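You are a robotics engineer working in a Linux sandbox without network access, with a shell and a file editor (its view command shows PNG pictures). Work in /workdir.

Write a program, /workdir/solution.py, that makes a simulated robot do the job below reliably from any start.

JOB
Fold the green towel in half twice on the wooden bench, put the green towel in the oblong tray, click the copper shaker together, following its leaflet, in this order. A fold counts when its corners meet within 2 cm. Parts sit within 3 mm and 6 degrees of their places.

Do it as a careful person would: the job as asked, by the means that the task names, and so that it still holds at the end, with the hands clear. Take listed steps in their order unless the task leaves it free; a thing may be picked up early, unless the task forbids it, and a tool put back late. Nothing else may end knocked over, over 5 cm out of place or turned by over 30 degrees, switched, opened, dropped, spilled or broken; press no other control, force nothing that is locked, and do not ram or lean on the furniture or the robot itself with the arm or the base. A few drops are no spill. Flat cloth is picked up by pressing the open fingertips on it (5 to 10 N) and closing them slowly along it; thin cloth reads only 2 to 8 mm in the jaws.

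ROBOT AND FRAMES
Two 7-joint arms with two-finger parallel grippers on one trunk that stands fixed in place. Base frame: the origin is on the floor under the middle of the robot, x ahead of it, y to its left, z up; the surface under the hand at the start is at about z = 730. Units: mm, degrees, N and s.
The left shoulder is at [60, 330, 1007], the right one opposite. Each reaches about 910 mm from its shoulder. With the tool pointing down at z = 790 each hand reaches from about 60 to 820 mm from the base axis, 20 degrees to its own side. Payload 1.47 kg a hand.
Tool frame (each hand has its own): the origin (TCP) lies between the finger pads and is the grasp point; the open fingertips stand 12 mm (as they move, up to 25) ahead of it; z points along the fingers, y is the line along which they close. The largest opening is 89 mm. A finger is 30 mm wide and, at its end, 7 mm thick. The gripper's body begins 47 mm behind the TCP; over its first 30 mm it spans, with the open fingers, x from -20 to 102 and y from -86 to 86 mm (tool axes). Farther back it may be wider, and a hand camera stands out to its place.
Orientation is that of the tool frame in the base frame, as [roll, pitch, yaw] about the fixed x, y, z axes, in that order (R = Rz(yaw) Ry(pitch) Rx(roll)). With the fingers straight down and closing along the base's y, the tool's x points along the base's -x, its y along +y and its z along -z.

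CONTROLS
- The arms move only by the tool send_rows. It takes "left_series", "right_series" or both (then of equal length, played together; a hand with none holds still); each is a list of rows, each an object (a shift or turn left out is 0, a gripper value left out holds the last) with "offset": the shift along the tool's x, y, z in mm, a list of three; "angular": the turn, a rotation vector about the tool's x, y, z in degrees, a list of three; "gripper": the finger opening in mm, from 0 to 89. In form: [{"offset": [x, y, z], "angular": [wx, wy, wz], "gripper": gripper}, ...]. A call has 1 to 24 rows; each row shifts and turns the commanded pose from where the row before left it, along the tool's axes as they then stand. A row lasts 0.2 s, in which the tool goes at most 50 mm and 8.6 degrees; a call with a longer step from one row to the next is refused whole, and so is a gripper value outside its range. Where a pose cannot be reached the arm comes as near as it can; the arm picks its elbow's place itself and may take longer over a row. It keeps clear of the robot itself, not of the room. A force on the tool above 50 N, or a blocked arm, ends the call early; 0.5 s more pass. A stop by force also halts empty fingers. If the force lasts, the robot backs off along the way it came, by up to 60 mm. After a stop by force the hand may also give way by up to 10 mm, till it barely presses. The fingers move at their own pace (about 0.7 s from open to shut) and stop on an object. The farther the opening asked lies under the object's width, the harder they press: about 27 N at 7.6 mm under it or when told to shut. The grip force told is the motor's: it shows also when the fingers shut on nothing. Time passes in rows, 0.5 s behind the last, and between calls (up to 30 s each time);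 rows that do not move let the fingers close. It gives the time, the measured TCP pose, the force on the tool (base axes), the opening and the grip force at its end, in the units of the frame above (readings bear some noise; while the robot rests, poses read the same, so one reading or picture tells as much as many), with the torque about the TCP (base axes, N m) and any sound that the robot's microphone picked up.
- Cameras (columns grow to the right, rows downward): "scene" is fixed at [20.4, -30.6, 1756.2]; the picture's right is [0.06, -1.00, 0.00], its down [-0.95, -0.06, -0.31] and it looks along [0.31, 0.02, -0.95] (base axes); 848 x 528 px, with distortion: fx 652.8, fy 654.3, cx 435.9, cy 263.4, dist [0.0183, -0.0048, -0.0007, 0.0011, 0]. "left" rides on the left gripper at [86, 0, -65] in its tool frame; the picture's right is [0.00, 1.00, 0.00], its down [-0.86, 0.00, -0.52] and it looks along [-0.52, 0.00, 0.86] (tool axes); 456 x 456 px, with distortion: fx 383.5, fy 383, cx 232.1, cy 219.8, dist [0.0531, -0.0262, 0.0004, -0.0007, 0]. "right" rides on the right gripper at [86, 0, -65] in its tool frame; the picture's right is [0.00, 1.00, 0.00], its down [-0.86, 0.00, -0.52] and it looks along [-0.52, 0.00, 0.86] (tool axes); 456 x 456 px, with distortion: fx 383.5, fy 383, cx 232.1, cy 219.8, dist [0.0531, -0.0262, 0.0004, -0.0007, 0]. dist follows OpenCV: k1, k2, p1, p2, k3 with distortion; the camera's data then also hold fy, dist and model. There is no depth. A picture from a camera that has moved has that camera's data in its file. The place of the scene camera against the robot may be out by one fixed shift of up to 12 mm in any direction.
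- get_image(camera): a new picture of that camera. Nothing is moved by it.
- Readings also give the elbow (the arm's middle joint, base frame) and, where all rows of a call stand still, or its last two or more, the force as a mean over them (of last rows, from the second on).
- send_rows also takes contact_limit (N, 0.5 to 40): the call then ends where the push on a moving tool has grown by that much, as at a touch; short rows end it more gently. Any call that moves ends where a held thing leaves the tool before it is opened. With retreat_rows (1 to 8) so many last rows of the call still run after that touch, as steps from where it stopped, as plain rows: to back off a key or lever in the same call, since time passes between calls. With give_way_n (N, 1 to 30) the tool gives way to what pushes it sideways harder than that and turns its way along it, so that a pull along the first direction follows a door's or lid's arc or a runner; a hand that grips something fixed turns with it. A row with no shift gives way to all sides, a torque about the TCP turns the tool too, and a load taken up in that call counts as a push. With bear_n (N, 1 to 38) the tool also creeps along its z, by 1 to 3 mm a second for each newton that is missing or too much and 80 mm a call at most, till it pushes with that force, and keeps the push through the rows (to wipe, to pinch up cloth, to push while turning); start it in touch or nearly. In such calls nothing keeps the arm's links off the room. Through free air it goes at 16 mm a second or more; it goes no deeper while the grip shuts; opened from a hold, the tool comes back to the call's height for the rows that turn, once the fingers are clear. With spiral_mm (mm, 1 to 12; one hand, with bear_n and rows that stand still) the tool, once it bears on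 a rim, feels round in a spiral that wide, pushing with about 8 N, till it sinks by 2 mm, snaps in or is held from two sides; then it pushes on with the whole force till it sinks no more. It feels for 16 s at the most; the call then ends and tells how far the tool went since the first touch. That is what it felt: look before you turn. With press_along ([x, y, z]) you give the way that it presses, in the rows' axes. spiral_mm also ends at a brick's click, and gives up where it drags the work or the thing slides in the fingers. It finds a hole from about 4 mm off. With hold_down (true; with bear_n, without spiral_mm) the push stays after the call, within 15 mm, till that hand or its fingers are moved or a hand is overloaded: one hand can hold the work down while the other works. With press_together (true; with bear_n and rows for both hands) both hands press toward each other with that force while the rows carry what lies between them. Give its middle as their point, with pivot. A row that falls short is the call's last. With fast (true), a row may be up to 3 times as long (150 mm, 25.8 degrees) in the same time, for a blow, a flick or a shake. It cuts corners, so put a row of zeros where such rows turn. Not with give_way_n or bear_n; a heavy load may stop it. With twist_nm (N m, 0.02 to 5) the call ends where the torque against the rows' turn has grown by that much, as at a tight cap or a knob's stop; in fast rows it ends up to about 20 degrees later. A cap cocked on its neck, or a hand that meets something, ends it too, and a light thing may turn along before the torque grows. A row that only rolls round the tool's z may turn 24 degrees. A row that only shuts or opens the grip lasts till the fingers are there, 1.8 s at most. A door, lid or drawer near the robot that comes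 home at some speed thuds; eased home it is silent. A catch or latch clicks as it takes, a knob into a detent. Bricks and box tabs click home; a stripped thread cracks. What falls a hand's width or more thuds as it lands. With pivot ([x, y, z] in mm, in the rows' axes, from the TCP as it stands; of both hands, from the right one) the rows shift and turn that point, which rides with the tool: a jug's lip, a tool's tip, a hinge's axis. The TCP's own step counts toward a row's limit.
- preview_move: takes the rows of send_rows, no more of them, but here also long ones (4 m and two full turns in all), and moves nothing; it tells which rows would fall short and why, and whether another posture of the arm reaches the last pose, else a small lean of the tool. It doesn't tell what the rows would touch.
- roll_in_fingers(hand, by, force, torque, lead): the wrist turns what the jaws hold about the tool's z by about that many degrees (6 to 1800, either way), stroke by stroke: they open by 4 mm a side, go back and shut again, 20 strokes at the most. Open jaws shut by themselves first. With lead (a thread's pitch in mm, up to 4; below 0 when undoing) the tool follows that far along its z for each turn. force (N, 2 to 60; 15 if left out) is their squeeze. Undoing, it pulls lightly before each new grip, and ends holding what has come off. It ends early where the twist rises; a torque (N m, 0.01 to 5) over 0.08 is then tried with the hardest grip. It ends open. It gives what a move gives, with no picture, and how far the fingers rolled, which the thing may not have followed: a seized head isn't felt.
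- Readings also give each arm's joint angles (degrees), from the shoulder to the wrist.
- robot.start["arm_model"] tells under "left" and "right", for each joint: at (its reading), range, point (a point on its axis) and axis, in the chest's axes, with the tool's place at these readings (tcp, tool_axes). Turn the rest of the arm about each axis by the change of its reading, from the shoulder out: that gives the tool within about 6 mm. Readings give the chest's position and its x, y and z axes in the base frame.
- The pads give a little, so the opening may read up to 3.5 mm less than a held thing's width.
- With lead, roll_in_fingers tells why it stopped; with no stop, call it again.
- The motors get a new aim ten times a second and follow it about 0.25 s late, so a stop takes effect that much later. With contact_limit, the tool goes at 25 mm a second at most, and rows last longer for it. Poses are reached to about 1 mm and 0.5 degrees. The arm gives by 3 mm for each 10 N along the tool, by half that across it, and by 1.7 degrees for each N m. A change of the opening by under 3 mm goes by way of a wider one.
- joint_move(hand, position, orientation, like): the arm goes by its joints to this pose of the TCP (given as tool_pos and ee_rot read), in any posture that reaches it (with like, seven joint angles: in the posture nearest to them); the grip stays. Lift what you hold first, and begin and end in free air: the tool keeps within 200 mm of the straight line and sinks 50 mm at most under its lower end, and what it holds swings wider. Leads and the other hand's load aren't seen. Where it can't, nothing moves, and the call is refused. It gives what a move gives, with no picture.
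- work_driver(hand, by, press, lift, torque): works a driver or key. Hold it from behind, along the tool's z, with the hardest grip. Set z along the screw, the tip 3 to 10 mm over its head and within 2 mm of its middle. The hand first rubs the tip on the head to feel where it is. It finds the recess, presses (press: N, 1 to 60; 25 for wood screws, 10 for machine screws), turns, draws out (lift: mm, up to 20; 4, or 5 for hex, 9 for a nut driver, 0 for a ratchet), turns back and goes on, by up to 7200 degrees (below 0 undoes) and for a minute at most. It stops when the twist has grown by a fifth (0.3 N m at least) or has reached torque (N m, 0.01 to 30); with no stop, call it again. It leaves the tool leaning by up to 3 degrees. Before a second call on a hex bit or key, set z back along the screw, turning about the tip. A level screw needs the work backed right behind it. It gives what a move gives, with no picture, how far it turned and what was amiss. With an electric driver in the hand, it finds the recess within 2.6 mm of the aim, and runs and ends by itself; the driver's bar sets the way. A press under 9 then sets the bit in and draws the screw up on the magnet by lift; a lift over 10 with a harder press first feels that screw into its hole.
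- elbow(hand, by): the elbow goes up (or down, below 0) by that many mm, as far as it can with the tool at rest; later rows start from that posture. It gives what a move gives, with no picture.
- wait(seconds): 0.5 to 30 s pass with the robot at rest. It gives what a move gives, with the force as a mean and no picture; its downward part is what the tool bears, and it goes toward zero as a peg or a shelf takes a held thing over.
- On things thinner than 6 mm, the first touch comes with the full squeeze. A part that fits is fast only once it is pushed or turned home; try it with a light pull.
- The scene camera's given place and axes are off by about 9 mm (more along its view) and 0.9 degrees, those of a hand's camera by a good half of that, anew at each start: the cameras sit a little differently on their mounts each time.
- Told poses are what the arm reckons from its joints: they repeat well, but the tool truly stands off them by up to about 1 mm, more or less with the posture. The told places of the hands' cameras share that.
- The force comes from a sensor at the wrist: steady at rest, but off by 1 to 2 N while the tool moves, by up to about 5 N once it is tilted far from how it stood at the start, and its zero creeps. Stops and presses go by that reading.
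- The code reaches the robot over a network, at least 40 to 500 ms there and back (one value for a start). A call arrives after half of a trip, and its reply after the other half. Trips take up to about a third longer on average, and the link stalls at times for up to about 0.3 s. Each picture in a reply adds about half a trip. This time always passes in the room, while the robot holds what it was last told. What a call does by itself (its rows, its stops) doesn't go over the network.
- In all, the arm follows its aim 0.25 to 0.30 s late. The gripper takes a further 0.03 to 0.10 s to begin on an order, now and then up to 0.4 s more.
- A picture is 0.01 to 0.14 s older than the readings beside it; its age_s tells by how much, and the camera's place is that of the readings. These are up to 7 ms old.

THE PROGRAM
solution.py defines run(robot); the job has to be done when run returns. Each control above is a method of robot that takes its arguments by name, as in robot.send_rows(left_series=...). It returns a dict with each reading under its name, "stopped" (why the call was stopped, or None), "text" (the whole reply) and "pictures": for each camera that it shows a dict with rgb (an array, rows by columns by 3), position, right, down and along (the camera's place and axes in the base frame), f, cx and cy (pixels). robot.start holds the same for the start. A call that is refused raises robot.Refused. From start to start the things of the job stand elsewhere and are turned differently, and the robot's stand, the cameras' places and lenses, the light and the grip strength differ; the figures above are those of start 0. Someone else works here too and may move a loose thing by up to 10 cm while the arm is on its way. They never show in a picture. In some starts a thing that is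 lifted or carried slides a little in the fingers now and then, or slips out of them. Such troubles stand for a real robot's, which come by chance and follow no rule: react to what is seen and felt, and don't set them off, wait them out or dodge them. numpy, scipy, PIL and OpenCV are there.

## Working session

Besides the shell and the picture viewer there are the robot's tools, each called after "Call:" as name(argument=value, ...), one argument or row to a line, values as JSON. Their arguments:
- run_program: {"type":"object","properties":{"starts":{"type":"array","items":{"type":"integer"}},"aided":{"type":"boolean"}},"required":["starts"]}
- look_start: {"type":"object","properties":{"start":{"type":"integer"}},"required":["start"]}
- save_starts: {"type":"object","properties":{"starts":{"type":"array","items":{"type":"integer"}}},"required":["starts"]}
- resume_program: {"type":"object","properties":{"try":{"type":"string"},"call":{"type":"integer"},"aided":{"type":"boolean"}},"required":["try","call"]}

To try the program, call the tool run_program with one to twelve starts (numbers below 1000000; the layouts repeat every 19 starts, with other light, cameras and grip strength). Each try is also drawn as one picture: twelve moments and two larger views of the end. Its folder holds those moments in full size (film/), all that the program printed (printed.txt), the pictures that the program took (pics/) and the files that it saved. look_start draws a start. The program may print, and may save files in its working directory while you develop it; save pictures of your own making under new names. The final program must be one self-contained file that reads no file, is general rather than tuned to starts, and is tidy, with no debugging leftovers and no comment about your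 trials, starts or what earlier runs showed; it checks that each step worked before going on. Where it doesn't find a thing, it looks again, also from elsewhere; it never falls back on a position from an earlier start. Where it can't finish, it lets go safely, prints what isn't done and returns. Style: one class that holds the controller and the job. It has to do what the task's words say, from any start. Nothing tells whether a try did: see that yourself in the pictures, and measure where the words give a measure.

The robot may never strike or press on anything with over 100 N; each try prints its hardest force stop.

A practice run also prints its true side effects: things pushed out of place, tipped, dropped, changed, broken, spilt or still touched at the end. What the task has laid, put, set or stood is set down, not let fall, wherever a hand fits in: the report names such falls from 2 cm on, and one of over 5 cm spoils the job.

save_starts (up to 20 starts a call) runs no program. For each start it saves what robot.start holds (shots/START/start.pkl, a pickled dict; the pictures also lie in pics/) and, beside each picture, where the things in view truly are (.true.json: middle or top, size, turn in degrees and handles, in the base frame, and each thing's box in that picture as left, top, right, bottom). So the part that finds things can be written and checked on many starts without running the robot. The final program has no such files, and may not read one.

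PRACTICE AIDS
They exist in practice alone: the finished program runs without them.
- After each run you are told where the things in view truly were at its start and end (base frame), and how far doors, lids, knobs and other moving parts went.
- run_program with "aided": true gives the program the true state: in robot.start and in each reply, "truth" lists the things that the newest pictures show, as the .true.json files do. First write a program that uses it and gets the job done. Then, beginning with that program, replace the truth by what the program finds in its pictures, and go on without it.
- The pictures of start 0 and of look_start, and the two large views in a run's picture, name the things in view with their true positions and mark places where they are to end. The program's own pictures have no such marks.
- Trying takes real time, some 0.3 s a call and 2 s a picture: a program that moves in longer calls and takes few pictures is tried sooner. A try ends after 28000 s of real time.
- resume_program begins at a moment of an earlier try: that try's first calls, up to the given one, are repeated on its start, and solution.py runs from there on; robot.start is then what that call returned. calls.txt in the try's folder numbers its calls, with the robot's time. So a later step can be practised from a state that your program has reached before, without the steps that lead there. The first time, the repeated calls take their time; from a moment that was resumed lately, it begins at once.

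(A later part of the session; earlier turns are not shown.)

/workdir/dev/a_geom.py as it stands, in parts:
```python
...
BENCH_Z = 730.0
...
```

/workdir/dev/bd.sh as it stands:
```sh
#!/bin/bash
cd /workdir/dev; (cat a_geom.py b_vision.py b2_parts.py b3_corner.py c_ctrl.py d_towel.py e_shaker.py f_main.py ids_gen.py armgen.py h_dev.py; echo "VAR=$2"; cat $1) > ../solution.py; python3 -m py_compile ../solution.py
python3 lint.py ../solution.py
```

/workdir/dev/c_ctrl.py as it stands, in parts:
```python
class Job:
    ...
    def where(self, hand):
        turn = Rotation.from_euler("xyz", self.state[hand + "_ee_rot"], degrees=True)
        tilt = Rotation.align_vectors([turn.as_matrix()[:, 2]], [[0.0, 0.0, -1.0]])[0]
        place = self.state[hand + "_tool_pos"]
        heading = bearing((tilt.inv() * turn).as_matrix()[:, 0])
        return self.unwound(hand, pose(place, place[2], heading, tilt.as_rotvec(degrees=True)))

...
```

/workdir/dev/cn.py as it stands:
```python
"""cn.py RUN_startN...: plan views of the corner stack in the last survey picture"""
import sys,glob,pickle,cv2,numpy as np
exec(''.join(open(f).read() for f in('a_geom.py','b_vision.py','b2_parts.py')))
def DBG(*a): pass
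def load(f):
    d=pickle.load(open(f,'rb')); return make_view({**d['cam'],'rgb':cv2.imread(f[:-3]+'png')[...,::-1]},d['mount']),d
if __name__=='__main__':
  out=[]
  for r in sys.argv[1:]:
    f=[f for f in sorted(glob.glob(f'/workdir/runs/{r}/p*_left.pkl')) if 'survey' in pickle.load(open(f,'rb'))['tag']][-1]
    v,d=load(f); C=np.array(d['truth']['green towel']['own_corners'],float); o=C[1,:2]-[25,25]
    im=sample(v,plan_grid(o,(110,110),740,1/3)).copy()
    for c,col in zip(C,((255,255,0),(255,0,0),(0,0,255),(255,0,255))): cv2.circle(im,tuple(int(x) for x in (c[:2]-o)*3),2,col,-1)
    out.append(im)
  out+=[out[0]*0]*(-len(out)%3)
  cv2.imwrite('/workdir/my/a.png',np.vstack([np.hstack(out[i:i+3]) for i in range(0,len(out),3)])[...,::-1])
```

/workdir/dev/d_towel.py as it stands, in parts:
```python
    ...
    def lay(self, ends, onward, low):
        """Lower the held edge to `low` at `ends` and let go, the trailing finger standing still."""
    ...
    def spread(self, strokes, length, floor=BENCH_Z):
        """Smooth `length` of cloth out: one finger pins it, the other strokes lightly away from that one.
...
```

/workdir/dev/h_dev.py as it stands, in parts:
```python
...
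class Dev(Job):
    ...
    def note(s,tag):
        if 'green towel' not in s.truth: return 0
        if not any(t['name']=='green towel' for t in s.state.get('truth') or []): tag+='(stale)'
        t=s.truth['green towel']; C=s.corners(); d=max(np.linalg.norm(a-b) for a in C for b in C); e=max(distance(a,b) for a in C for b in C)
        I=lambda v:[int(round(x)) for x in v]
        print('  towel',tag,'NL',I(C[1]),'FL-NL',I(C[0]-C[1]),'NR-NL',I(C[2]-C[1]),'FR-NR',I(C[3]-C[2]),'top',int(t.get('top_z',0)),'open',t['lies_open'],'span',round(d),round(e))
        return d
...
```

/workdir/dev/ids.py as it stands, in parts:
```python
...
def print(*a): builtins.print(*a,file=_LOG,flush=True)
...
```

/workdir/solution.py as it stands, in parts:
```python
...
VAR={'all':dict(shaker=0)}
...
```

```bash
cd /workdir/dev; grep -n "towel \|dbg\|PIC" ../runs/090_start67/log.txt | grep -v "tug" | cut -c1-150 | sed -n 1,60p; cat pv.py
```

```text
5:#4 PIC p001_scene find_towel<do
7:#6 PIC p002_left view_from_above<calibrate
9:#8 PIC p003_left view_from_above<calibrate
11:#10 PIC p004_left view_from_above<calibrate
13:#12 PIC p005_left view_from_above<find_tray
14:   dbg tray 0.73
18:#15 PIC p006_right view_from_above<calibrate
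20:#17 PIC p007_right view_from_above<calibrate
22:#19 PIC p008_right view_from_above<calibrate
24:#21 PIC p009_right view_from_above<find_parts
26:#23 PIC p010_right view_from_above<find_parts
28:#25 PIC p011_right view_from_above<find_parts
29:   dbg boot [ 479.4  -193.94] 0.97
30:   dbg strainer [ 344.4  -187.94] 0.94
31:   dbg dome [ 566.4  -259.94] 0.96
32:   dbg cap [ 281.4  -280.94] 0.93
33:   dbg filled 1252
34:   dbg lie tin 0:0.89 86:0.33 180:0.66
35:   dbg lie tin 0:0.98
38:#27 PIC p012_right view_from_above<survey_towel
39:   dbg pull -112.48 -7.0 -1.37 [ -0.48 -18.36]
46:  towel slid ((-0.0, -18.0), (-0.0, -18.0)) NL [311, 301, 731] FL-NL [291, 12, 2] NR-NL [-3, -420, 0] FR-NR [298, 12, 1] top 737 open 1.0 span 523 
50:#37 PIC p013_right view_from_above<survey_towel
51:   dbg free -0.19
84:  towel freed NL [321, 315, 731] FL-NL [298, 0, 0] NR-NL [13, -422, 0] FR-NR [297, 38, 1] top 745 open 0.98 span 509 509
88:#62 PIC p014_left view_from_above<find_tray
89:   dbg tray 0.72
94:#66 PIC p015_right view_from_above<survey_towel
95:   dbg free 17.14
96:   dbg slack 35.96
103:  towel slid ((1.0, -36.0), (0.0, 0.0)) NL [322, 305, 731] FL-NL [296, 9, 0] NR-NL [7, -422, 0] FR-NR [297, 13, 1] top 733 open 1.0 span 519 519
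107:#76 PIC p016_right view_from_above<survey_towel
108:   dbg slack 0.95
114:  towel pinched w[2.9, 3.1] NL [325, 305, 731] FL-NL [264, -4, 11] NR-NL [9, -423, 0] FR-NR [258, 17, 2] top 751 open 0.94 span 491 490
116:  towel over NL [320, 306, 731] FL-NL [43, -10, 55] NR-NL [6, -422, 0] FR-NR [45, 10, 47] top 796 open 0.5 span 422 422
117:#83 PIC p017_left sight_corner<first_fold
118:#84 PIC p018_right sight_corner<first_fold
120:  towel down NL [310, 301, 731] FL-NL [42, -4, 17] NR-NL [8, -416, 0] FR-NR [45, 7, 7] top 758 open 0.49 span 416 416
122:  towel opened NL [282, 296, 731] FL-NL [62, 13, 17] NR-NL [35, -408, 0] FR-NR [57, 17, 5] top 750 open 0.49 span 422 422
127:  towel FOLD1 NL [292, 307, 731] FL-NL [-17, 1, 3] NR-NL [29, -419, 0] FR-NR [-3, 13, 16] top 747 open 0.51 span 423 423
132:#95 PIC p019_left view_from_above<survey_towel
133:   dbg sides [294.11 298.14 418.01] [150.   135.   420.42]
"""pv.py x0 y0 w h k RUN_startN:pic...: plan views of one window with true corners"""
import sys
exec(open('cn.py').read().split("if __name__")[0])
x0,y0,w,h,k=map(float,sys.argv[1:6]); out=[]; o=np.array([x0,y0])
for a in sys.argv[6:]:
    r,n=a.split(':'); f=glob.glob(f'/workdir/runs/{r}*/p{int(n):03d}_*.pkl')[0]
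    v,d=load(f); C=np.array(d['truth']['green towel']['own_corners'],float)
    im=sample(v,plan_grid(o,(w,h),734,1/k)).copy()
    for c,col in zip(C,((255,255,0),(0,255,255),(0,0,255),(255,0,255))): cv2.circle(im,tuple(int(x) for x in (c[:2]-o)*k),2,col,-1)
    out.append(im)
cv2.imwrite('/workdir/my/a.png',np.hstack(out)[...,::-1])
```

```bash
cd /workdir/dev; sed -n 108,127p ../runs/090_start67/log.txt | cut -c1-260; sed -n 140,156p ../runs/090_start69/log.txt | cut -c1-200; python3 - <<'E'
import cv2,numpy as np
a=[cv2.imread(f'/workdir/runs/090_start{s}/{p}.png') for s,p in ((67,'p017_left'),(67,'p018_right'),(67,'p019_left'),(69,'p021_left'),(69,'p023_left'),(69,'p024_left'))]
cv2.imwrite('/workdir/my/a.png',np.vstack([np.hstack(a[:3]),np.hstack(a[3:])]))
E
```

```text
   dbg slack 0.95
#77 [first_fold<do] joint_move t=155.2 r [555.9, -78.8, 979.8] [91, 0, 0] F[-0.3, 0.2, -0.1] w88.8 g0.2 J[27, 16, 0, 94, 0, 70, -64] M[-0.03, -0.05, 0.0]
#78 [first_fold<do] joint_move t=157.4 l [552.6, 281.4, 979.6] [-89, 0, 0] F[0.1, -0.4, 0.2] w70.0 g0.0 J[-2, 4, 8, 110, -1, 66, -83] M[0.06, -0.01, -0.01]
#79 [touch<pinch]  t=160.0 l [605.8, 283.4, 763.1] [-89, 0, 0] F[-0.3, -0.6, 0.2] w43.9 g0.0 J[-1, 32, 7, 110, -6, 39, -81] M[0.09, -0.06, -0.01] | r [609.5, -77.8, 762.7] [91, 0, 0] F[-0.2, -0.2, 0.3] w43.9 g0.2 J[24, 40, 1, 94, -1, 45, -66] M[0.03, -0.03, 0.
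#80 [touch<pinch] B t=162.7 l [607.0, 283.4, 755.3] [-89, 0, 0] F[-1.2, -0.9, 6.8] w44.4 g0.9 J[-1, 33, 6, 109, -6, 38, -80] M[0.1, 0.12, 0.02] | r [611.1, -77.2, 755.2] [91, 0, 0] F[-1.1, -1.0, 7.4] w44.9 g1.0 J[24, 42, 1, 94, -1, 45, -66] M[-0.06, 0.23, 0.02
#81 [pinch<first_fold] B t=165.9 l [587.0, 282.4, 756.6] [-89, 0, 0] F[1.2, -0.9, 6.8] w3.1 g5.6 J[-2, 30, 7, 115, -6, 35, -80] M[0.17, -0.07, -0.03] | r [590.7, -77.9, 756.3] [91, 0, -1] F[1.2, 0.3, 7.6] w2.9 g6.1 J[24, 38, 1, 100, -1, 41, -65] M[-0.09, 0.05,
  towel pinched w[2.9, 3.1] NL [325, 305, 731] FL-NL [264, -4, 11] NR-NL [9, -423, 0] FR-NR [258, 17, 2] top 751 open 0.94 span 491 490
#82 [peel<first_fold]  t=169.9 l [360.6, 278.7, 801.0] [-89, 0, 0] F[-0.1, -0.6, 0.4] w3.1 g5.6 J[0, -12, 11, 162, 4, 31, -83] M[0.0, -0.03, -0.01] | r [370.4, -82.2, 801.6] [91, 0, 1] F[0.0, 0.8, 0.2] w2.9 g6.4 J[31, 4, 7, 143, -1, 33, -52] M[-0.03, 0.0, 0.01
  towel over NL [320, 306, 731] FL-NL [43, -10, 55] NR-NL [6, -422, 0] FR-NR [45, 10, 47] top 796 open 0.5 span 422 422
#83 PIC p017_left sight_corner<first_fold
#84 PIC p018_right sight_corner<first_fold
#85 [lay<first_fold]  t=172.8 l [349.5, 280.3, 762.4] [-89, 0, 0] F[0.1, -2.5, 1.1] w3.1 g5.2 J[-1, -5, 11, 165, 3, 21, -81] M[-0.03, -0.02, 0.0] | r [362.4, -84.5, 761.5] [91, 0, 0] F[0.2, 2.5, 0.5] w2.9 g6.0 J[32, 10, 7, 146, -3, 25, -50] M[0.02, 0.01, 0.01]
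  towel down NL [310, 301, 731] FL-NL [42, -4, 17] NR-NL [8, -416, 0] FR-NR [45, 7, 7] top 758 open 0.49 span 416 416
#86 [lay<first_fold]  t=175.6 l [326.0, 280.1, 822.0] [-89, 0, 0] F[-0.1, -0.3, 0.8] w43.9 g0.0 J[3, -25, 10, 168, 6, 37, -83] M[0.04, -0.03, -0.01] | r [339.4, -84.9, 821.8] [91, 0, 0] F[-0.1, -0.2, 0.2] w43.6 g0.1 J[32, -4, 9, 148, 1, 35, -50] M[0.03, -0.02,
  towel opened NL [282, 296, 731] FL-NL [62, 13, 17] NR-NL [35, -408, 0] FR-NR [57, 17, 5] top 750 open 0.49 span 422 422
#87 [touch<spread]  t=177.6 l [403.0, 265.6, 763.5] [-89, 0, 3] F[0.0, -0.6, -0.1] w3.6 g0.0 J[0, 5, 10, 151, -1, 27, -78] M[0.1, -0.02, 0.0] | r [406.7, -75.7, 763.2] [90, 0, 3] F[0.1, -0.1, 0.1] w3.1 g0.1 J[29, 16, 6, 135, 0, 32, -55] M[0.02, 0.01, 0.01]
#88 [touch<spread] B t=180.1 l [403.0, 265.5, 757.1] [-89, 0, 3] F[-0.9, 0.5, 5.6] w3.6 g0.0 J[0, 6, 10, 151, -1, 26, -78] M[0.06, -0.08, 0.0] | r [407.6, -75.0, 756.9] [90, 0, 3] F[-0.2, -1.0, 6.0] w2.9 g0.1 J[29, 17, 6, 135, 0, 30, -55] M[-0.04, 0.06, 0.0]
#89 [spread<first_fold] B t=184.9 l [366.6, 265.1, 750.0] [-89, 0, 3] F[0.6, -0.5, 6.4] w79.2 g2.1 J[1, 2, 11, 159, 0, 22, -78] M[0.1, -0.3, -0.02] | r [369.7, -74.9, 749.3] [91, 0, 3] F[1.1, 0.5, 4.7] w80.8 g2.5 J[31, 14, 7, 142, 0, 26, -52] M[-0.05, -0.22, 0
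#90 [rise<spread]  t=186.1 l [363.8, 265.5, 806.8] [-90, 0, 3] F[-0.6, -0.8, 0.6] w79.6 g0.1 J[2, -11, 11, 158, 5, 36, -82] M[0.12, -0.11, -0.01] | r [368.0, -75.4, 807.1] [91, 0, 3] F[-0.1, -0.1, 0.1] w80.0 g0.0 J[30, 5, 9, 141, 2, 37, -53] M[0.01, -0.02, 0.0
  towel FOLD1 NL [292, 307, 731] FL-NL [-17, 1, 3] NR-NL [29, -419, 0] FR-NR [-3, 13, 16] top 747 open 0.51 span 423 423
#106 [grip<view_from_above]  t=232.6 l [609.7, 21.1, 946.0] [15, 0, 0] F[0.1, -0.1, -0.2] w88.8 g0.0 J[41, 34, -16, 74, 9, 73, 39] M[0.0, 0.02, -0.01]
#107 [view_from_above<survey_towel] joint_move t=234.3 l [555.9, 21.9, 972.1] [0, 0, -28] F[-1.5, 1.1, 1.6] w88.8 g0.0 J[36, 8, 0, 115, -28, 37, 55] M[-0.15, -0.07, -0.08]
#108 PIC p023_left view_from_above<survey_towel
#109 [lay_in_tray<do] joint_move t=236.0 l [584.0, 62.9, 899.7] [0, 0, 0] F[0.0, 0.0, -0.3] w88.8 g0.0 J[26, 26, 1, 93, 0, 61, 27] M[-0.02, 0.01, -0.02]
#110 [touch<pinch]  t=237.8 l [583.9, 73.8, 756.7] [0, -2, 0] F[0.3, -0.2, -0.2] w73.9 g0.1 J[24, 37, 2, 101, 2, 40, 24] M[0.02, 0.06, -0.01]
#111 [touch<pinch] B t=240.3 l [585.3, 72.2, 748.7] [0, -2, 0] F[-2.0, 0.9, 9.3] w75.1 g3.5 J[24, 38, 1, 101, 1, 40, 24] M[0.09, 0.21, 0.01]
#112 [pinch<lay_in_tray] B t=244.6 l [587.7, 36.5, 757.8] [0, -2, 0] F[0.6, 2.4, 9.3] w9.6 g27.2 J[27, 40, 2, 96, 1, 42, 28] M[-0.08, 0.06, -0.01]
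  towel pinched w[9.6] NL [527, -46, 731] FL-NL [-2, -4, 2] NR-NL [-4, -2, 11] FR-NR [-12, 4, -8] top 777 open 0.22 span 16 16
#113 [lay_in_tray<do]  t=246.5 l [584.8, 36.4, 801.2] [16, 0, 0] F[0.4, 0.1, -0.7] w9.6 g26.5 J[32, 37, -3, 94, 2, 50, 44] M[-0.01, 0.06, -0.01]
  towel lifted w9.6 NL [527, -54, 731] FL-NL [-2, -4, 2] NR-NL [-8, 14, 6] FR-NR [-7, -11, -6] top 821 open 0.24 span 19 19
#114 [lay_in_tray<do]  t=252.0 l [594.8, 269.7, 806.2] [16, 0, 0] F[0.4, -0.2, -0.5] w9.6 g26.5 J[13, 25, -7, 111, 4, 44, 20] M[0.02, 0.06, -0.01]
#115 [lay_in_tray<do]  t=253.4 l [596.9, 308.9, 807.0] [16, 0, 0] F[0.5, -0.4, -0.6] w9.6 g26.2 J[9, 25, -8, 112, 5, 44, 15] M[0.05, 0.07, -0.01]
#116 [lay<lay_in_tray]  t=255.5 l [598.9, 338.4, 766.4] [16, 0, 0] F[0.2, -0.5, -0.3] w9.6 g26.5 J[6, 30, -8, 112, 6, 38, 11] M[0.05, 0.06, -0.01]
  towel down NL [587, 26, 747] FL-NL [-14, -8, -1] NR-NL [-54, 223, -5] FR-NR [-7, -15, -7] top 790 open 0.23 span 234 234
#117 [lay<lay_in_tray]  t=258.2 l [598.5, 361.1, 827.0] [16, 0, 0] F[0.4, -0.2, -0.7] w43.7 g0.1 J[5, 23, -9, 111, 5, 46, 10] M[0.02, 0.07, 0.0]
  towel opened NL [587, 27, 747] FL-NL [-16, -8, -2] NR-NL [-55, 228, -7] FR-NR [-6, -19, -5] top 788 open 0.26 span 239 239
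  towel TRAY NL [587, 27, 747] FL-NL [-16, -8, -2] NR-NL [-55, 228, -7] FR-NR [-6, -19, -5] top 788 open 0.26 span 239 239
```

View /workdir/my/a.png

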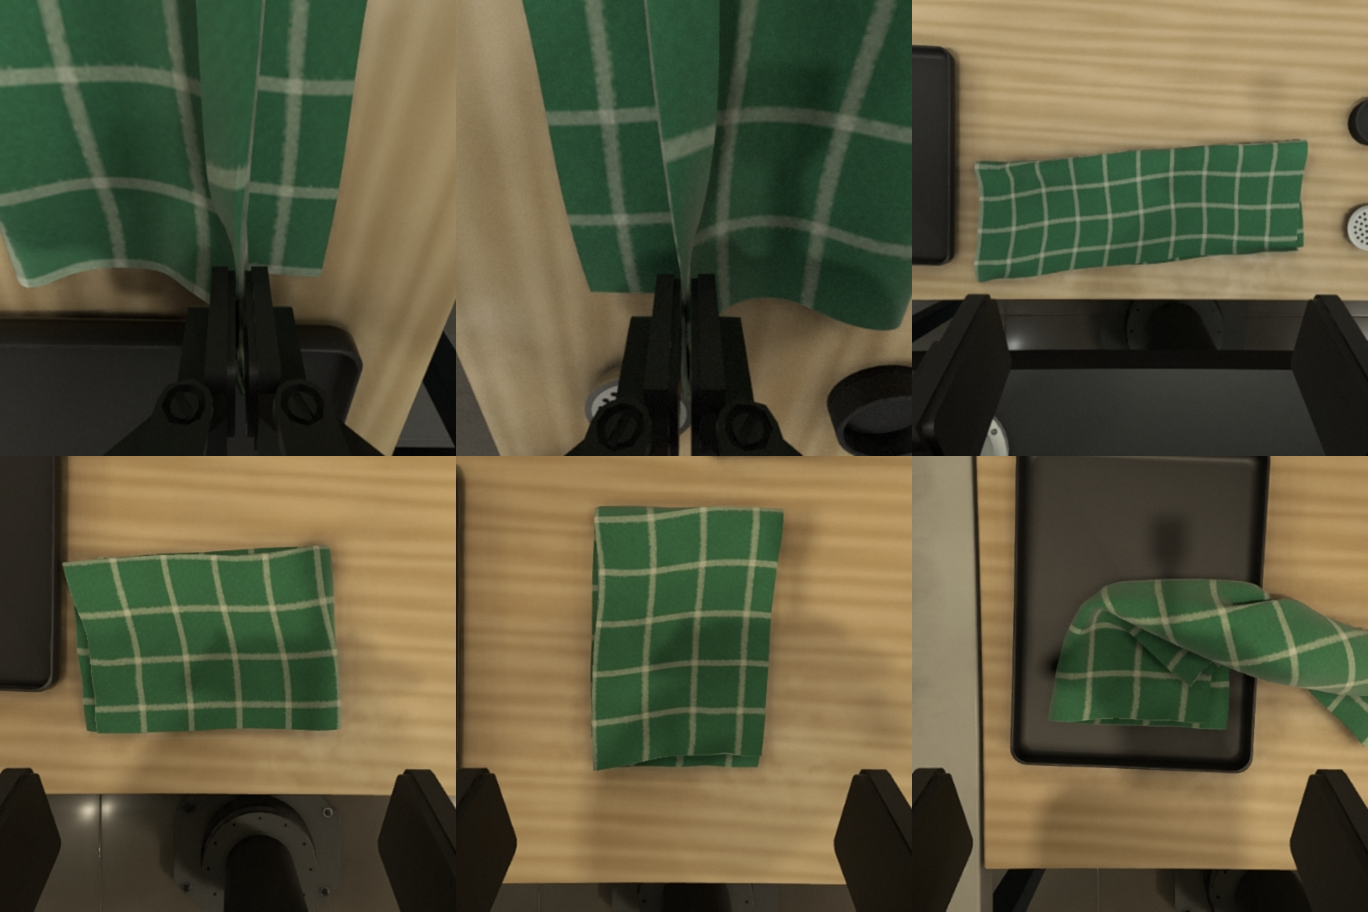

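```bash
cd /workdir/dev; cat f1a.py | head -20; python3 f1a.py 090 | tail -30 | cut -c1-150
```

```text
import re,sys,glob,pickle,numpy as np
def C(l):
    NL,FL,NR,FR=[np.array(eval(x),float) for x in re.findall(r'(?:NL|NR) (\[[^\]]*\])',l)]; return np.array([NL+FL,NL,NL+NR,NL+NR+FR])[:,:2]
def H(l): return {h:np.array(eval(p))[:2] for h,p in re.findall(r' ([lr]) (\[[^\]]*\])',l)}
R=[]
for r in sys.argv[1:]:
  for d in sorted(glob.glob(f'/workdir/runs/{r}_*')):
    g={}; t=open(d+'/log.txt').read()
    if 'freed' in t: continue
    for l in t.split('\n'):
        if 'PIC' in l and 'survey' in l: pic=l.split()[2]
        if '[pinch<first' in l: g['hp']=H(l)
        if '[touch<pinch] B' in l: g['ht']=H(l)
        if '[lay<first' in l and 'hd' not in g and 'over' in g: g['hd']=H(l)
        if l.startswith('  towel'): g[l.split()[1].replace('(stale)','')]=C(l)
        if 'FOLD1' in g: break
    F=np.array(pickle.load(open(f'{d}/{pic}.pkl','rb'))['truth']['green towel']['own_corners'])[:,:2]; A=F[0]+F[3]-F[1]-F[2]; A/=np.linalg.norm(A)
    row=[]
    for h,f,n in(('l',0,1),('r',3,2)):
        row+=[(F[f]-g['hp'][h])@A,(g['pinched'][n]-F[n])@A,(g['over'][n]-g['pinched'][n])@A,(g['hd'][h]-g['over'][n])@A,(g['down'][n]-g['over'][n])@A,(g['FOLD1'][n]-g['down'][n])@A,(g['hd'][h]-g['FOLD1'][f])@A,(g['FOLD1'][f]-g['FOLD1'][n])@A]
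090 59  34   4 -15  31   2  -1  33  -3 |  34   4 -12  38   6   1  33  -2
090 60  33   5 -15  31   0   1  32  -2 |  35   5 -14  38   6  -5  42  -5
090 61  36   5 -14  31   5  -1  37 -10 |  35   5 -13  38   5   0  34  -1
090 62  31   8 -13  27  -1   1  29  -2 |  33   5 -11  36   9   0  35  -8
090 63  33   8 -13  31   6  -4  34  -5 |  31   7 -11  39 -15   3  59  -8
090 64  35   6  -8  29   4  -0  29  -4 |  35   4 -15  37   7   1  37  -8
090 65  32   6 -15  31   4  -0  33  -6 |  34   4 -15  39   3  -1  38  -1
090 68  38   5 -16  31   5  -1  36  -9 |  33   5 -13  38   4   1  36  -3
090 69  32   6 -16  28   0  -3  35  -4 |  34   5 -15  40   0  10  35  -5
090 70  34   5 -15  29   2   0  32  -5 |  36   5 -15  38   4  -1  37  -2
090 71  31   8 -12  27  -1   1  31  -4 |  37   3 -12  39   4   4  39  -8
depth, near moved: pinch, peel; hold; near moved: down, after; flap; err
[ 33.5   6.  -13.8  29.6   2.4  -0.6  32.8  -4.9  34.3   4.7 -13.3  38.1   3.    1.2  38.6  -4.7]
[2.1 1.3 2.1 1.6 2.5 1.5 2.6 2.5 1.4 1.  1.6 0.8 6.1 3.6 6.8 2.8]
```

```bash
cd /workdir/dev; cat > g20.py <<'E'
def run(robot):
    s=Dev(robot); V=s.V=VAR
    ah=np.array([1.,0.]); s.note('over')
    s.lay({h:np.array(p) for h,p in V['ends'].items()},-ah,BENCH_Z+V['low'])
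    s.spread({h:(np.array(p)-80*ah,-ah,s.where(h)[3]) for h,p in V['pins'].items()},80); s.note('FOLD1')
E
cat > r1.sh <<'E'
#!/bin/bash
# r1.sh TRY "k=v": notes of last run, then build g20 (resume before the lay of fold 1) and print the call
cd /workdir/dev; r=$(ls ../runs | tail -1); grep "  towel" ../runs/$r/log.txt | cut -c1-125 | tail -4
[ -z "$1" ] && exit
v=$(python3 - $1 <<'P'
import sys,re
t=open('/workdir/runs/'+sys.argv[1]+'/log.txt').read(); L=t[t.index('  towel over'):t.index('  towel FOLD1')+130].split('\n')
H=lambda l:{dict(l='left',r='right')[h]:eval(p)[:2] for h,p in re.findall(r' ([lr]) (\[[^\]]*\])',l)}
a=[l for l in L if '[lay<' in l][0]; b=[l for l in L if '[touch<spread' in l][0]
print('CALL',int(a[1:].split()[0])-1,*[l[:125] for l in L if l.startswith('  towel')],sep='\n',file=sys.stderr)
print(f"ends={H(a)},pins={H(b)}")
P
)
./bd.sh g20.py "dict($v,$2)"
E
chmod +x r1.sh; for t in 090_start63 087_start25 087_start35 086_start30 090_start67; do ./r1.sh $t "low=16" 2>&1 | tail -6; done
```

```text
CALL
45
  towel over NL [239, 258, 731] FL-NL [61, -4, 50] NR-NL [-10, -423, 0] FR-NR [70, 18, 52] top 790 open 0.52 span 428 425
  towel down NL [245, 257, 731] FL-NL [35, 1, 14] NR-NL [-31, -420, 0] FR-NR [53, 4, 11] top 752 open 0.52 span 426 426
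  towel opened NL [245, 257, 731] FL-NL [-1, 2, 12] NR-NL [-30, -420, 0] FR-NR [-7, 12, 11] top 748 open 0.52 span 423 423
  towel FOLD1 NL [241, 255, 731] FL-NL [-5, 3, 6] NR-NL [-24, -419, 0] FR-NR [-8, 13, 10] top 747 open 0.52 span 422 422
CALL
44
  towel over NL [245, 257, 731] FL-NL [59, -6, 48] NR-NL [-8, -423, 0] FR-NR [68, 17, 52] top 790 open 0.5 span 425 423
  towel down NL [249, 252, 731] FL-NL [40, 2, 2] NR-NL [-17, -416, 0] FR-NR [45, 4, 13] top 753 open 0.49 span 422 422
  towel opened NL [251, 253, 731] FL-NL [-11, 1, 13] NR-NL [-19, -417, 0] FR-NR [-11, 9, 11] top 748 open 0.5 span 418 418
  towel FOLD1 NL [253, 254, 731] FL-NL [-13, 2, 7] NR-NL [-19, -419, 0] FR-NR [-12, 8, 9] top 747 open 0.51 span 421 421
CALL
37
  towel over NL [356, 347, 731] FL-NL [66, -7, 46] NR-NL [-9, -423, 0] FR-NR [72, 17, 53] top 791 open 0.51 span 425 423
  towel down NL [357, 347, 731] FL-NL [47, -4, 6] NR-NL [-19, -418, 0] FR-NR [48, 2, 12] top 752 open 0.51 span 419 419
  towel opened NL [358, 348, 731] FL-NL [-3, 2, 13] NR-NL [-20, -419, 0] FR-NR [-7, 12, 12] top 748 open 0.52 span 422 421
  towel FOLD1 NL [358, 347, 731] FL-NL [-4, 4, 7] NR-NL [-20, -419, 0] FR-NR [-9, 12, 9] top 747 open 0.52 span 423 423
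CALL
35
  towel over NL [306, 298, 731] FL-NL [71, -4, 51] NR-NL [-9, -423, 0] FR-NR [73, 19, 53] top 791 open 0.52 span 430 427
  towel down NL [307, 298, 731] FL-NL [50, -3, 14] NR-NL [-20, -419, 0] FR-NR [50, 5, 9] top 751 open 0.51 span 422 422
  towel opened NL [307, 298, 731] FL-NL [-1, 3, 9] NR-NL [-20, -419, 0] FR-NR [-9, 12, 11] top 747 open 0.52 span 423 422
  towel FOLD1 NL [309, 298, 731] FL-NL [-2, 3, 5] NR-NL [-19, -420, 0] FR-NR [-10, 12, 10] top 746 open 0.52 span 423 423
CALL
84
  towel over NL [320, 306, 731] FL-NL [43, -10, 55] NR-NL [6, -422, 0] FR-NR [45, 10, 47] top 796 open 0.5 span 422 422
  towel down NL [310, 301, 731] FL-NL [42, -4, 17] NR-NL [8, -416, 0] FR-NR [45, 7, 7] top 758 open 0.49 span 416 416
  towel opened NL [282, 296, 731] FL-NL [62, 13, 17] NR-NL [35, -408, 0] FR-NR [57, 17, 5] top 750 open 0.49 span 422 422
  towel FOLD1 NL [292, 307, 731] FL-NL [-17, 1, 3] NR-NL [29, -419, 0] FR-NR [-3, 13, 16] top 747 open 0.51 span 423 423
```

Call:
resume_program(
  try="090_start67",
  call=84,
  aided=true,
)

```text
start 67: the program ran to its end; ended at 189 s after 6 calls; force stops 0; side effects: none; picture: runs/091_start67/film.png
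truly, at the start (base frame, mm): green towel middle [451.0, 96.0, 731.0], its own corners [[603.0, 313.0, 731.0], [307.0, 310.0, 734.0], [302.0, -111.0, 731.0], [602.0, -110.0, 732.0]], 100% lying open; wooden bench top [549.0, -201.0, 730.0], turned 90.0 degrees; tray top [432.0, 408.0, 734.0], turned -91.0 degrees; shaker boot middle [479.0, -192.0, 739.0], turned -111.0 degrees; shaker tin middle [436.0, -315.0, 774.0], turned -77.0 degrees; strainer middle [346.0, -190.0, 737.0], turned 67.0 degrees; shaker dome middle [568.0, -259.0, 751.0], turned -180.0 degrees; shaker cap middle [281.0, -282.0, 739.0], turned -101.0 degrees; blue box inner wall middle [428.0, -401.0, 731.0], turned to 0.0 degrees (shut 90.0, open 0.0); blue box wall top middle [428.0, -428.0, 731.0], turned to -0.0 degrees (shut 90.0, open 0.0); blue box front wall middle [428.0, -455.0, 731.0], turned to -0.0 degrees (shut 90.0, open 0.0); blue box right front ear middle [313.0, -454.0, 731.0], turned to -0.0 degrees (shut 90.0, open 0.0); blue box left front ear middle [544.0, -454.0, 731.0], turned to -0.0 degrees (shut 90.0, open 0.0); brandy middle [612.0, -380.0, 739.0], turned -90.0 degrees; curacao middle [612.0, -485.0, 739.0], turned -90.0 degrees; blue box middle [428.0, -566.0, 731.0], turned -180.0 degrees
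truly, at the end (base frame, mm): green towel middle [382.0, 90.0, 733.0], its own corners [[314.0, 303.0, 740.0], [315.0, 304.0, 731.0], [308.0, -118.0, 731.0], [315.0, -112.0, 745.0]], 52% lying open; wooden bench top [549.0, -201.0, 730.0], turned 90.0 degrees; shaker boot middle [479.0, -192.0, 739.0], turned -111.0 degrees; shaker tin middle [436.0, -315.0, 774.0], turned -77.0 degrees; strainer middle [346.0, -190.0, 737.0], turned 67.0 degrees; shaker dome middle [568.0, -259.0, 751.0], turned -180.0 degrees; shaker cap middle [281.0, -282.0, 739.0], turned -101.0 degrees; oblong tray middle [433.0, 431.0, 740.0], turned -92.0 degrees; blue box inner wall middle [428.0, -401.0, 731.0], turned to 0.0 degrees (shut 90.0, open 0.0); blue box wall top middle [428.0, -428.0, 731.0], turned to -0.0 degrees (shut 90.0, open 0.0); ring handle middle [405.0, 630.0, 760.0], turned 90.0 degrees; shaker leaflet middle [752.0, -120.0, 863.0], turned -90.0 degrees; green shot cup middle [490.0, 630.0, 758.0], turned 90.0 degrees; brandy middle [612.0, -380.0, 739.0], turned -90.0 degrees; blue box front wall middle [428.0, -455.0, 731.0], turned to -0.0 degrees (shut 90.0, open 0.0); yellow shot cup middle [570.0, 630.0, 758.0], turned 90.0 degrees
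truly, parts that move: blue box inner wall turns from 90 (shut) to 0 (open) degrees: 0 at the start, 0 to 0 on the way, 0 at the end; blue box wall top turns from 90 (shut) to 0 (open) degrees: -0 at the start, -0 to -0 on the way, -0 at the end; blue box front wall turns from 90 (shut) to 0 (open) degrees: -0 at the start, -0 to -0 on the way, -0 at the end; blue box right front ear turns from 90 (shut) to 0 (open) degrees: -0 at the start, -0 to -0 on the way, -0 at the end; blue box left front ear turns from 90 (shut) to 0 (open) degrees: -0 at the start, -0 to -0 on the way, -0 at the end; blue box right side turns from 90 (shut) to 0 (open) degrees: 0 at the start, 0 to 0 on the way, 0 at the end; blue box right back ear turns from 90 (shut) to 0 (open) degrees: 0 at the start, 0 to 0 on the way, 0 at the end; blue box back wall turns from 90 (shut) to 0 (open) degrees: -0 at the start, -0 to -0 on the way, -0 at the end
```

```bash
cd /workdir/dev; ./r1.sh 087_start25 "low=16" 2>/dev/null
```

```text
  towel over NL [313, 308, 731] FL-NL [57, -3, 52] NR-NL [2, -422, 0] FR-NR [56, 7, 47] top 790 open 0.53 span 426 423
  towel down NL [313, 308, 731] FL-NL [44, -1, 22] NR-NL [2, -422, 0] FR-NR [48, 5, 15] top 759 open 0.53 span 424 423
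  towel opened NL [313, 308, 731] FL-NL [2, -2, 11] NR-NL [2, -422, 0] FR-NR [19, 6, 16] top 747 open 0.52 span 422 422
  towel FOLD1 NL [315, 304, 731] FL-NL [-1, -1, 9] NR-NL [-7, -422, 0] FR-NR [7, 6, 14] top 746 open 0.52 span 422 422
```

Call:
resume_program(
  try="087_start25",
  call=44,
  aided=true,
)

```text
start 25: the program ran to its end; ended at 118 s after 7 calls; force stops 0; side effects: none; picture: runs/092_start25/film.png
truly, at the start (base frame, mm): green towel middle [421.0, 38.0, 731.0], its own corners [[579.0, 252.0, 731.0], [279.0, 256.0, 731.0], [270.0, -167.0, 731.0], [569.0, -170.0, 732.0]], 100% lying open; wooden bench top [499.0, -251.0, 730.0], turned 90.0 degrees; tray top [390.0, 373.0, 734.0], turned -92.0 degrees; shaker boot middle [387.0, -353.0, 739.0], turned 180.0 degrees; shaker tin middle [287.0, -370.0, 774.0], turned 55.0 degrees; strainer middle [227.0, -257.0, 737.0], turned 58.0 degrees; shaker dome middle [480.0, -324.0, 751.0], turned -130.0 degrees; shaker cap middle [328.0, -254.0, 739.0], turned 73.0 degrees; blue box inner wall middle [378.0, -451.0, 731.0], turned to 0.0 degrees (shut 90.0, open 0.0); blue box wall top middle [378.0, -478.0, 731.0], turned to -0.0 degrees (shut 90.0, open 0.0); blue box front wall middle [378.0, -505.0, 731.0], turned to -0.0 degrees (shut 90.0, open 0.0); blue box left front ear middle [494.0, -504.0, 731.0], turned to -0.0 degrees (shut 90.0, open 0.0); brandy middle [562.0, -430.0, 739.0], turned -90.0 degrees; blue box middle [378.0, -616.0, 731.0], turned -180.0 degrees; curacao middle [562.0, -535.0, 739.0], turned -90.0 degrees; blue box left side middle [494.0, -616.0, 731.0], turned to 0.0 degrees (shut 90.0, open 0.0)
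truly, at the end (base frame, mm): green towel middle [305.0, 40.0, 733.0], its own corners [[232.0, 256.0, 734.0], [247.0, 256.0, 731.0], [234.0, -165.0, 731.0], [221.0, -158.0, 738.0]], 51% lying open; wooden bench top [499.0, -251.0, 730.0], turned 90.0 degrees; tray top [390.0, 373.0, 734.0], turned -92.0 degrees; shaker boot middle [387.0, -353.0, 739.0], turned 180.0 degrees; strainer middle [227.0, -257.0, 737.0], turned 58.0 degrees; shaker dome middle [480.0, -324.0, 751.0], turned -130.0 degrees; shaker cap middle [328.0, -254.0, 739.0], turned 73.0 degrees; oblong tray middle [390.0, 373.0, 740.0], turned -92.0 degrees; blue box inner wall middle [378.0, -451.0, 731.0], turned to 0.0 degrees (shut 90.0, open 0.0); blue box wall top middle [378.0, -478.0, 731.0], turned to -0.0 degrees (shut 90.0, open 0.0); ring handle middle [355.0, 580.0, 760.0], turned 90.0 degrees; shaker leaflet middle [678.0, -150.0, 863.0], turned -91.0 degrees; blue box front wall middle [378.0, -505.0, 731.0], turned to -0.0 degrees (shut 90.0, open 0.0); green shot cup middle [440.0, 580.0, 758.0], turned 90.0 degrees; brandy middle [562.0, -430.0, 739.0], turned -90.0 degrees; yellow shot cup middle [520.0, 580.0, 758.0], turned 90.0 degrees
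truly, parts that move: blue box inner wall turns from 90 (shut) to 0 (open) degrees: 0 at the start, 0 to 0 on the way, 0 at the end; blue box wall top turns from 90 (shut) to 0 (open) degrees: -0 at the start, -0 to -0 on the way, -0 at the end; blue box front wall turns from 90 (shut) to 0 (open) degrees: -0 at the start, -0 to -0 on the way, -0 at the end; blue box left front ear turns from 90 (shut) to 0 (open) degrees: -0 at the start, -0 to -0 on the way, -0 at the end; blue box left side turns from 90 (shut) to 0 (open) degrees: 0 at the start, 0 to 0 on the way, 0 at the end; blue box right front ear turns from 90 (shut) to 0 (open) degrees: -0 at the start, -0 to -0 on the way, -0 at the end
```

```bash
cd /workdir/dev; ./r1.sh 090_start63 "low=16" 2>/dev/null
```

```text
  towel over NL [245, 257, 731] FL-NL [59, -5, 48] NR-NL [-8, -423, 0] FR-NR [68, 17, 52] top 790 open 0.5 span 426 423
  towel down NL [245, 257, 731] FL-NL [45, -1, 16] NR-NL [-8, -423, 0] FR-NR [50, 7, 20] top 758 open 0.5 span 426 425
  towel opened NL [245, 257, 731] FL-NL [-14, 0, 8] NR-NL [-8, -423, 0] FR-NR [-11, 9, 11] top 748 open 0.51 span 423 423
  towel FOLD1 NL [247, 256, 731] FL-NL [-15, 0, 3] NR-NL [-13, -421, 0] FR-NR [-13, 7, 7] top 746 open 0.51 span 421 421
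```

Call:
resume_program(
  try="090_start63",
  call=45,
  aided=true,
)

```text
start 63: the program ran to its end; ended at 109 s after 7 calls; force stops 0; side effects: none; picture: runs/093_start63/film.png
truly, at the start (base frame, mm): green towel middle [421.0, 38.0, 731.0], its own corners [[579.0, 252.0, 731.0], [279.0, 256.0, 731.0], [270.0, -167.0, 731.0], [569.0, -170.0, 732.0]], 100% lying open; wooden bench top [499.0, -251.0, 730.0], turned 90.0 degrees; tray top [390.0, 373.0, 734.0], turned -92.0 degrees; shaker boot middle [387.0, -353.0, 739.0], turned 180.0 degrees; shaker tin middle [287.0, -370.0, 774.0], turned 55.0 degrees; strainer middle [227.0, -257.0, 737.0], turned 58.0 degrees; shaker dome middle [480.0, -324.0, 751.0], turned -130.0 degrees; shaker cap middle [328.0, -254.0, 739.0], turned 73.0 degrees; shaker leaflet middle [678.0, -150.0, 863.0], turned -91.0 degrees; blue box inner wall middle [378.0, -451.0, 731.0], turned to 0.0 degrees (shut 90.0, open 0.0); blue box wall top middle [378.0, -478.0, 731.0], turned to -0.0 degrees (shut 90.0, open 0.0); blue box front wall middle [378.0, -505.0, 731.0], turned to -0.0 degrees (shut 90.0, open 0.0); blue box right front ear middle [263.0, -504.0, 731.0], turned to -0.0 degrees (shut 90.0, open 0.0); blue box left front ear middle [494.0, -504.0, 731.0], turned to -0.0 degrees (shut 90.0, open 0.0); blue box middle [378.0, -616.0, 731.0], turned -180.0 degrees; brandy middle [562.0, -430.0, 739.0], turned -90.0 degrees
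truly, at the end (base frame, mm): green towel middle [304.0, 41.0, 733.0], its own corners [[236.0, 258.0, 737.0], [241.0, 256.0, 731.0], [231.0, -165.0, 731.0], [223.0, -157.0, 738.0]], 52% lying open; wooden bench top [499.0, -251.0, 730.0], turned 90.0 degrees; shaker boot middle [387.0, -353.0, 739.0], turned 180.0 degrees; shaker tin middle [287.0, -370.0, 774.0], turned 55.0 degrees; strainer middle [227.0, -257.0, 737.0], turned 58.0 degrees; shaker dome middle [480.0, -324.0, 751.0], turned -130.0 degrees; shaker cap middle [328.0, -254.0, 739.0], turned 73.0 degrees; oblong tray middle [390.0, 373.0, 740.0], turned -92.0 degrees; blue box inner wall middle [378.0, -451.0, 731.0], turned to 0.0 degrees (shut 90.0, open 0.0); blue box wall top middle [378.0, -478.0, 731.0], turned to -0.0 degrees (shut 90.0, open 0.0); ring handle middle [355.0, 580.0, 760.0], turned 90.0 degrees; blue box right front ear middle [263.0, -504.0, 731.0], turned to -0.0 degrees (shut 90.0, open 0.0); shaker leaflet middle [678.0, -150.0, 863.0], turned -91.0 degrees; blue box front wall middle [378.0, -505.0, 731.0], turned to -0.0 degrees (shut 90.0, open 0.0); green shot cup middle [440.0, 580.0, 758.0], turned 90.0 degrees; brandy middle [562.0, -430.0, 739.0], turned -90.0 degrees
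truly, parts that move: blue box inner wall turns from 90 (shut) to 0 (open) degrees: 0 at the start, 0 to 0 on the way, 0 at the end; blue box wall top turns from 90 (shut) to 0 (open) degrees: -0 at the start, -0 to -0 on the way, -0 at the end; blue box front wall turns from 90 (shut) to 0 (open) degrees: -0 at the start, -0 to -0 on the way, -0 at the end; blue box right front ear turns from 90 (shut) to 0 (open) degrees: -0 at the start, -0 to -0 on the way, -0 at the end; blue box left front ear turns from 90 (shut) to 0 (open) degrees: -0 at the start, -0 to -0 on the way, -0 at the end; blue box right side turns from 90 (shut) to 0 (open) degrees: 0 at the start, 0 to 0 on the way, 0 at the end; blue box left side turns from 90 (shut) to 0 (open) degrees: 0 at the start, 0 to 0 on the way, 0 at the end
```

```bash
cd /workdir/dev; ./r1.sh; cat m1.py; cat g17.py; cat dr.py; cat f_main.py
```

```text
  towel over NL [239, 258, 731] FL-NL [61, -5, 51] NR-NL [-10, -423, 0] FR-NR [70, 18, 53] top 790 open 0.52 span 427 424
  towel down NL [239, 258, 731] FL-NL [46, -1, 19] NR-NL [-10, -423, 0] FR-NR [53, 10, 22] top 759 open 0.52 span 426 426
  towel opened NL [239, 258, 731] FL-NL [-3, 1, 11] NR-NL [-10, -423, 0] FR-NR [-5, 9, 11] top 748 open 0.52 span 424 424
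  towel FOLD1 NL [241, 256, 731] FL-NL [-5, 2, 6] NR-NL [-10, -421, 0] FR-NR [-8, 8, 7] top 746 open 0.52 span 423 423
def run(robot):
    s=Dev(robot); s.V={**VAR.get('all',{}),**VAR.get(s.k,{})}; print(s.k,s.V)
    try: s.do(); print('ALL OK')
    except (RuntimeError,robot.Refused) as e: print('FAIL',e)
    s.stand_clear()
def run(robot):
    s=Dev(robot); V=s.V=VAR; s.mount.update({h:np.array(m) for h,m in V['M'].items()}); s.look('left')
    t=s.survey_towel('left',np.array(s.truth['green towel']['centre'][:2]),4); s.note('before')
    tray=s.find_tray(t.middle+[0,290]); D,lane,h=V['D'],V['lane'],V.get('h',54); extra=16
    if V.get('pics'): s.swing('right',view_pose(tray.middle+[60,-150],230,-60,58))
    point=edge_point(t,t.middle+lane*t.ahead,t.left); width=(point-edge_point(t,point,-t.left))@t.left
    s.swing('left',pose(point-40*t.left,BENCH_Z+170,bearing(t.ahead)))
    s.pinch({'left':(point,t.left,bearing(t.ahead))},D,V.get('F',10.0),V.get('T',2.0))
    b=bearing(tray.ahead); yaws=V['yaws']; tl=lean(b,V.get('roll',0))+lean(b+yaws[0]+90,V.get('pitch',0))
    lifted=pose(s.where('left'),BENCH_Z+h+tips(0),b+yaws[0],tl); s.move({'left':[(lifted,0.0)]},step=10); s.note(f"lifted w{s.width('left')}")
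    end=tray.middle+lane*tray.ahead+(width/2-D+extra)*tray.left
    s.look('left')
    for k in range(1,5):
        s.move({'left':[(pose(lifted[:2]+(end-30*tray.left-lifted[:2])*k/4,lifted[2],b+yaws[k],tl),0.0)]},step=10); s.look('left')
    s.note(f"dragged w{s.width('left')}")
    s.lay({'left':end},tray.left,TRAY_FLOOR_Z+9); s.note('TRAY'); s.survey_towel('left',tray.middle,4)
"""dr.py RUN..: the last six left pictures of each run in a row"""
import sys,glob,cv2,numpy as np
rows=[np.hstack([cv2.resize(cv2.imread(f),(220,220),interpolation=cv2.INTER_AREA) for f in sorted(glob.glob(f'/workdir/runs/{r}_*/p0*_left.png'))[-6:]]) for r in sys.argv[1:]]
cv2.imwrite('/workdir/my/a.png',np.vstack(rows))

    # ------------------------------------------------------------ the job

    def do(self):
        self.rise(HANDS, 330)
        self.park("right")
        self.park("left")
        middle = self.find_towel()
        self.calibrate("left", middle)
        self.find_tray(middle + [0.0, 330.0])
        self.park("left")
        self.calibrate("right", middle)
        beside = middle - [0.0, 345.0]
        self.find_parts(PARTS[0], beside)
        towel = self.survey_towel("right", middle, 1)
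        bench_edge = see_bench_edge(towel)
        towel = self.draw_near(towel, bench_edge)
        freed = self.free_towel(towel)
        flat = self.flatten(freed)
        strip = self.first_fold(flat, creased=freed is not towel)
        towel = self.second_fold(self.make_room(strip, bench_edge))
        self.left_to_do.pop(0)
        self.even_up(self.lay_in_tray(towel), flat)
        self.left_to_do.pop(0)
        if self.V.get("shaker", 1): self.build_shaker(beside, middle)
        self.left_to_do.pop(0)

    def stand_clear(self):
        """Let go of whatever is held, close above where it rests, and take both hands away."""
        for hand in HANDS:
            if self.state[hand + "_grasp_force"] > 2:
                here = self.where(hand)
                self.move({hand: [(pose(here, BENCH_Z + 8 + tips(self.width(hand)), here[3]), None)]},
                          step=5, contact_limit=4.0)
                self.grip([hand], min(self.width(hand) + 18, OPEN))
        for hand in HANDS:
            self.park(hand)
```

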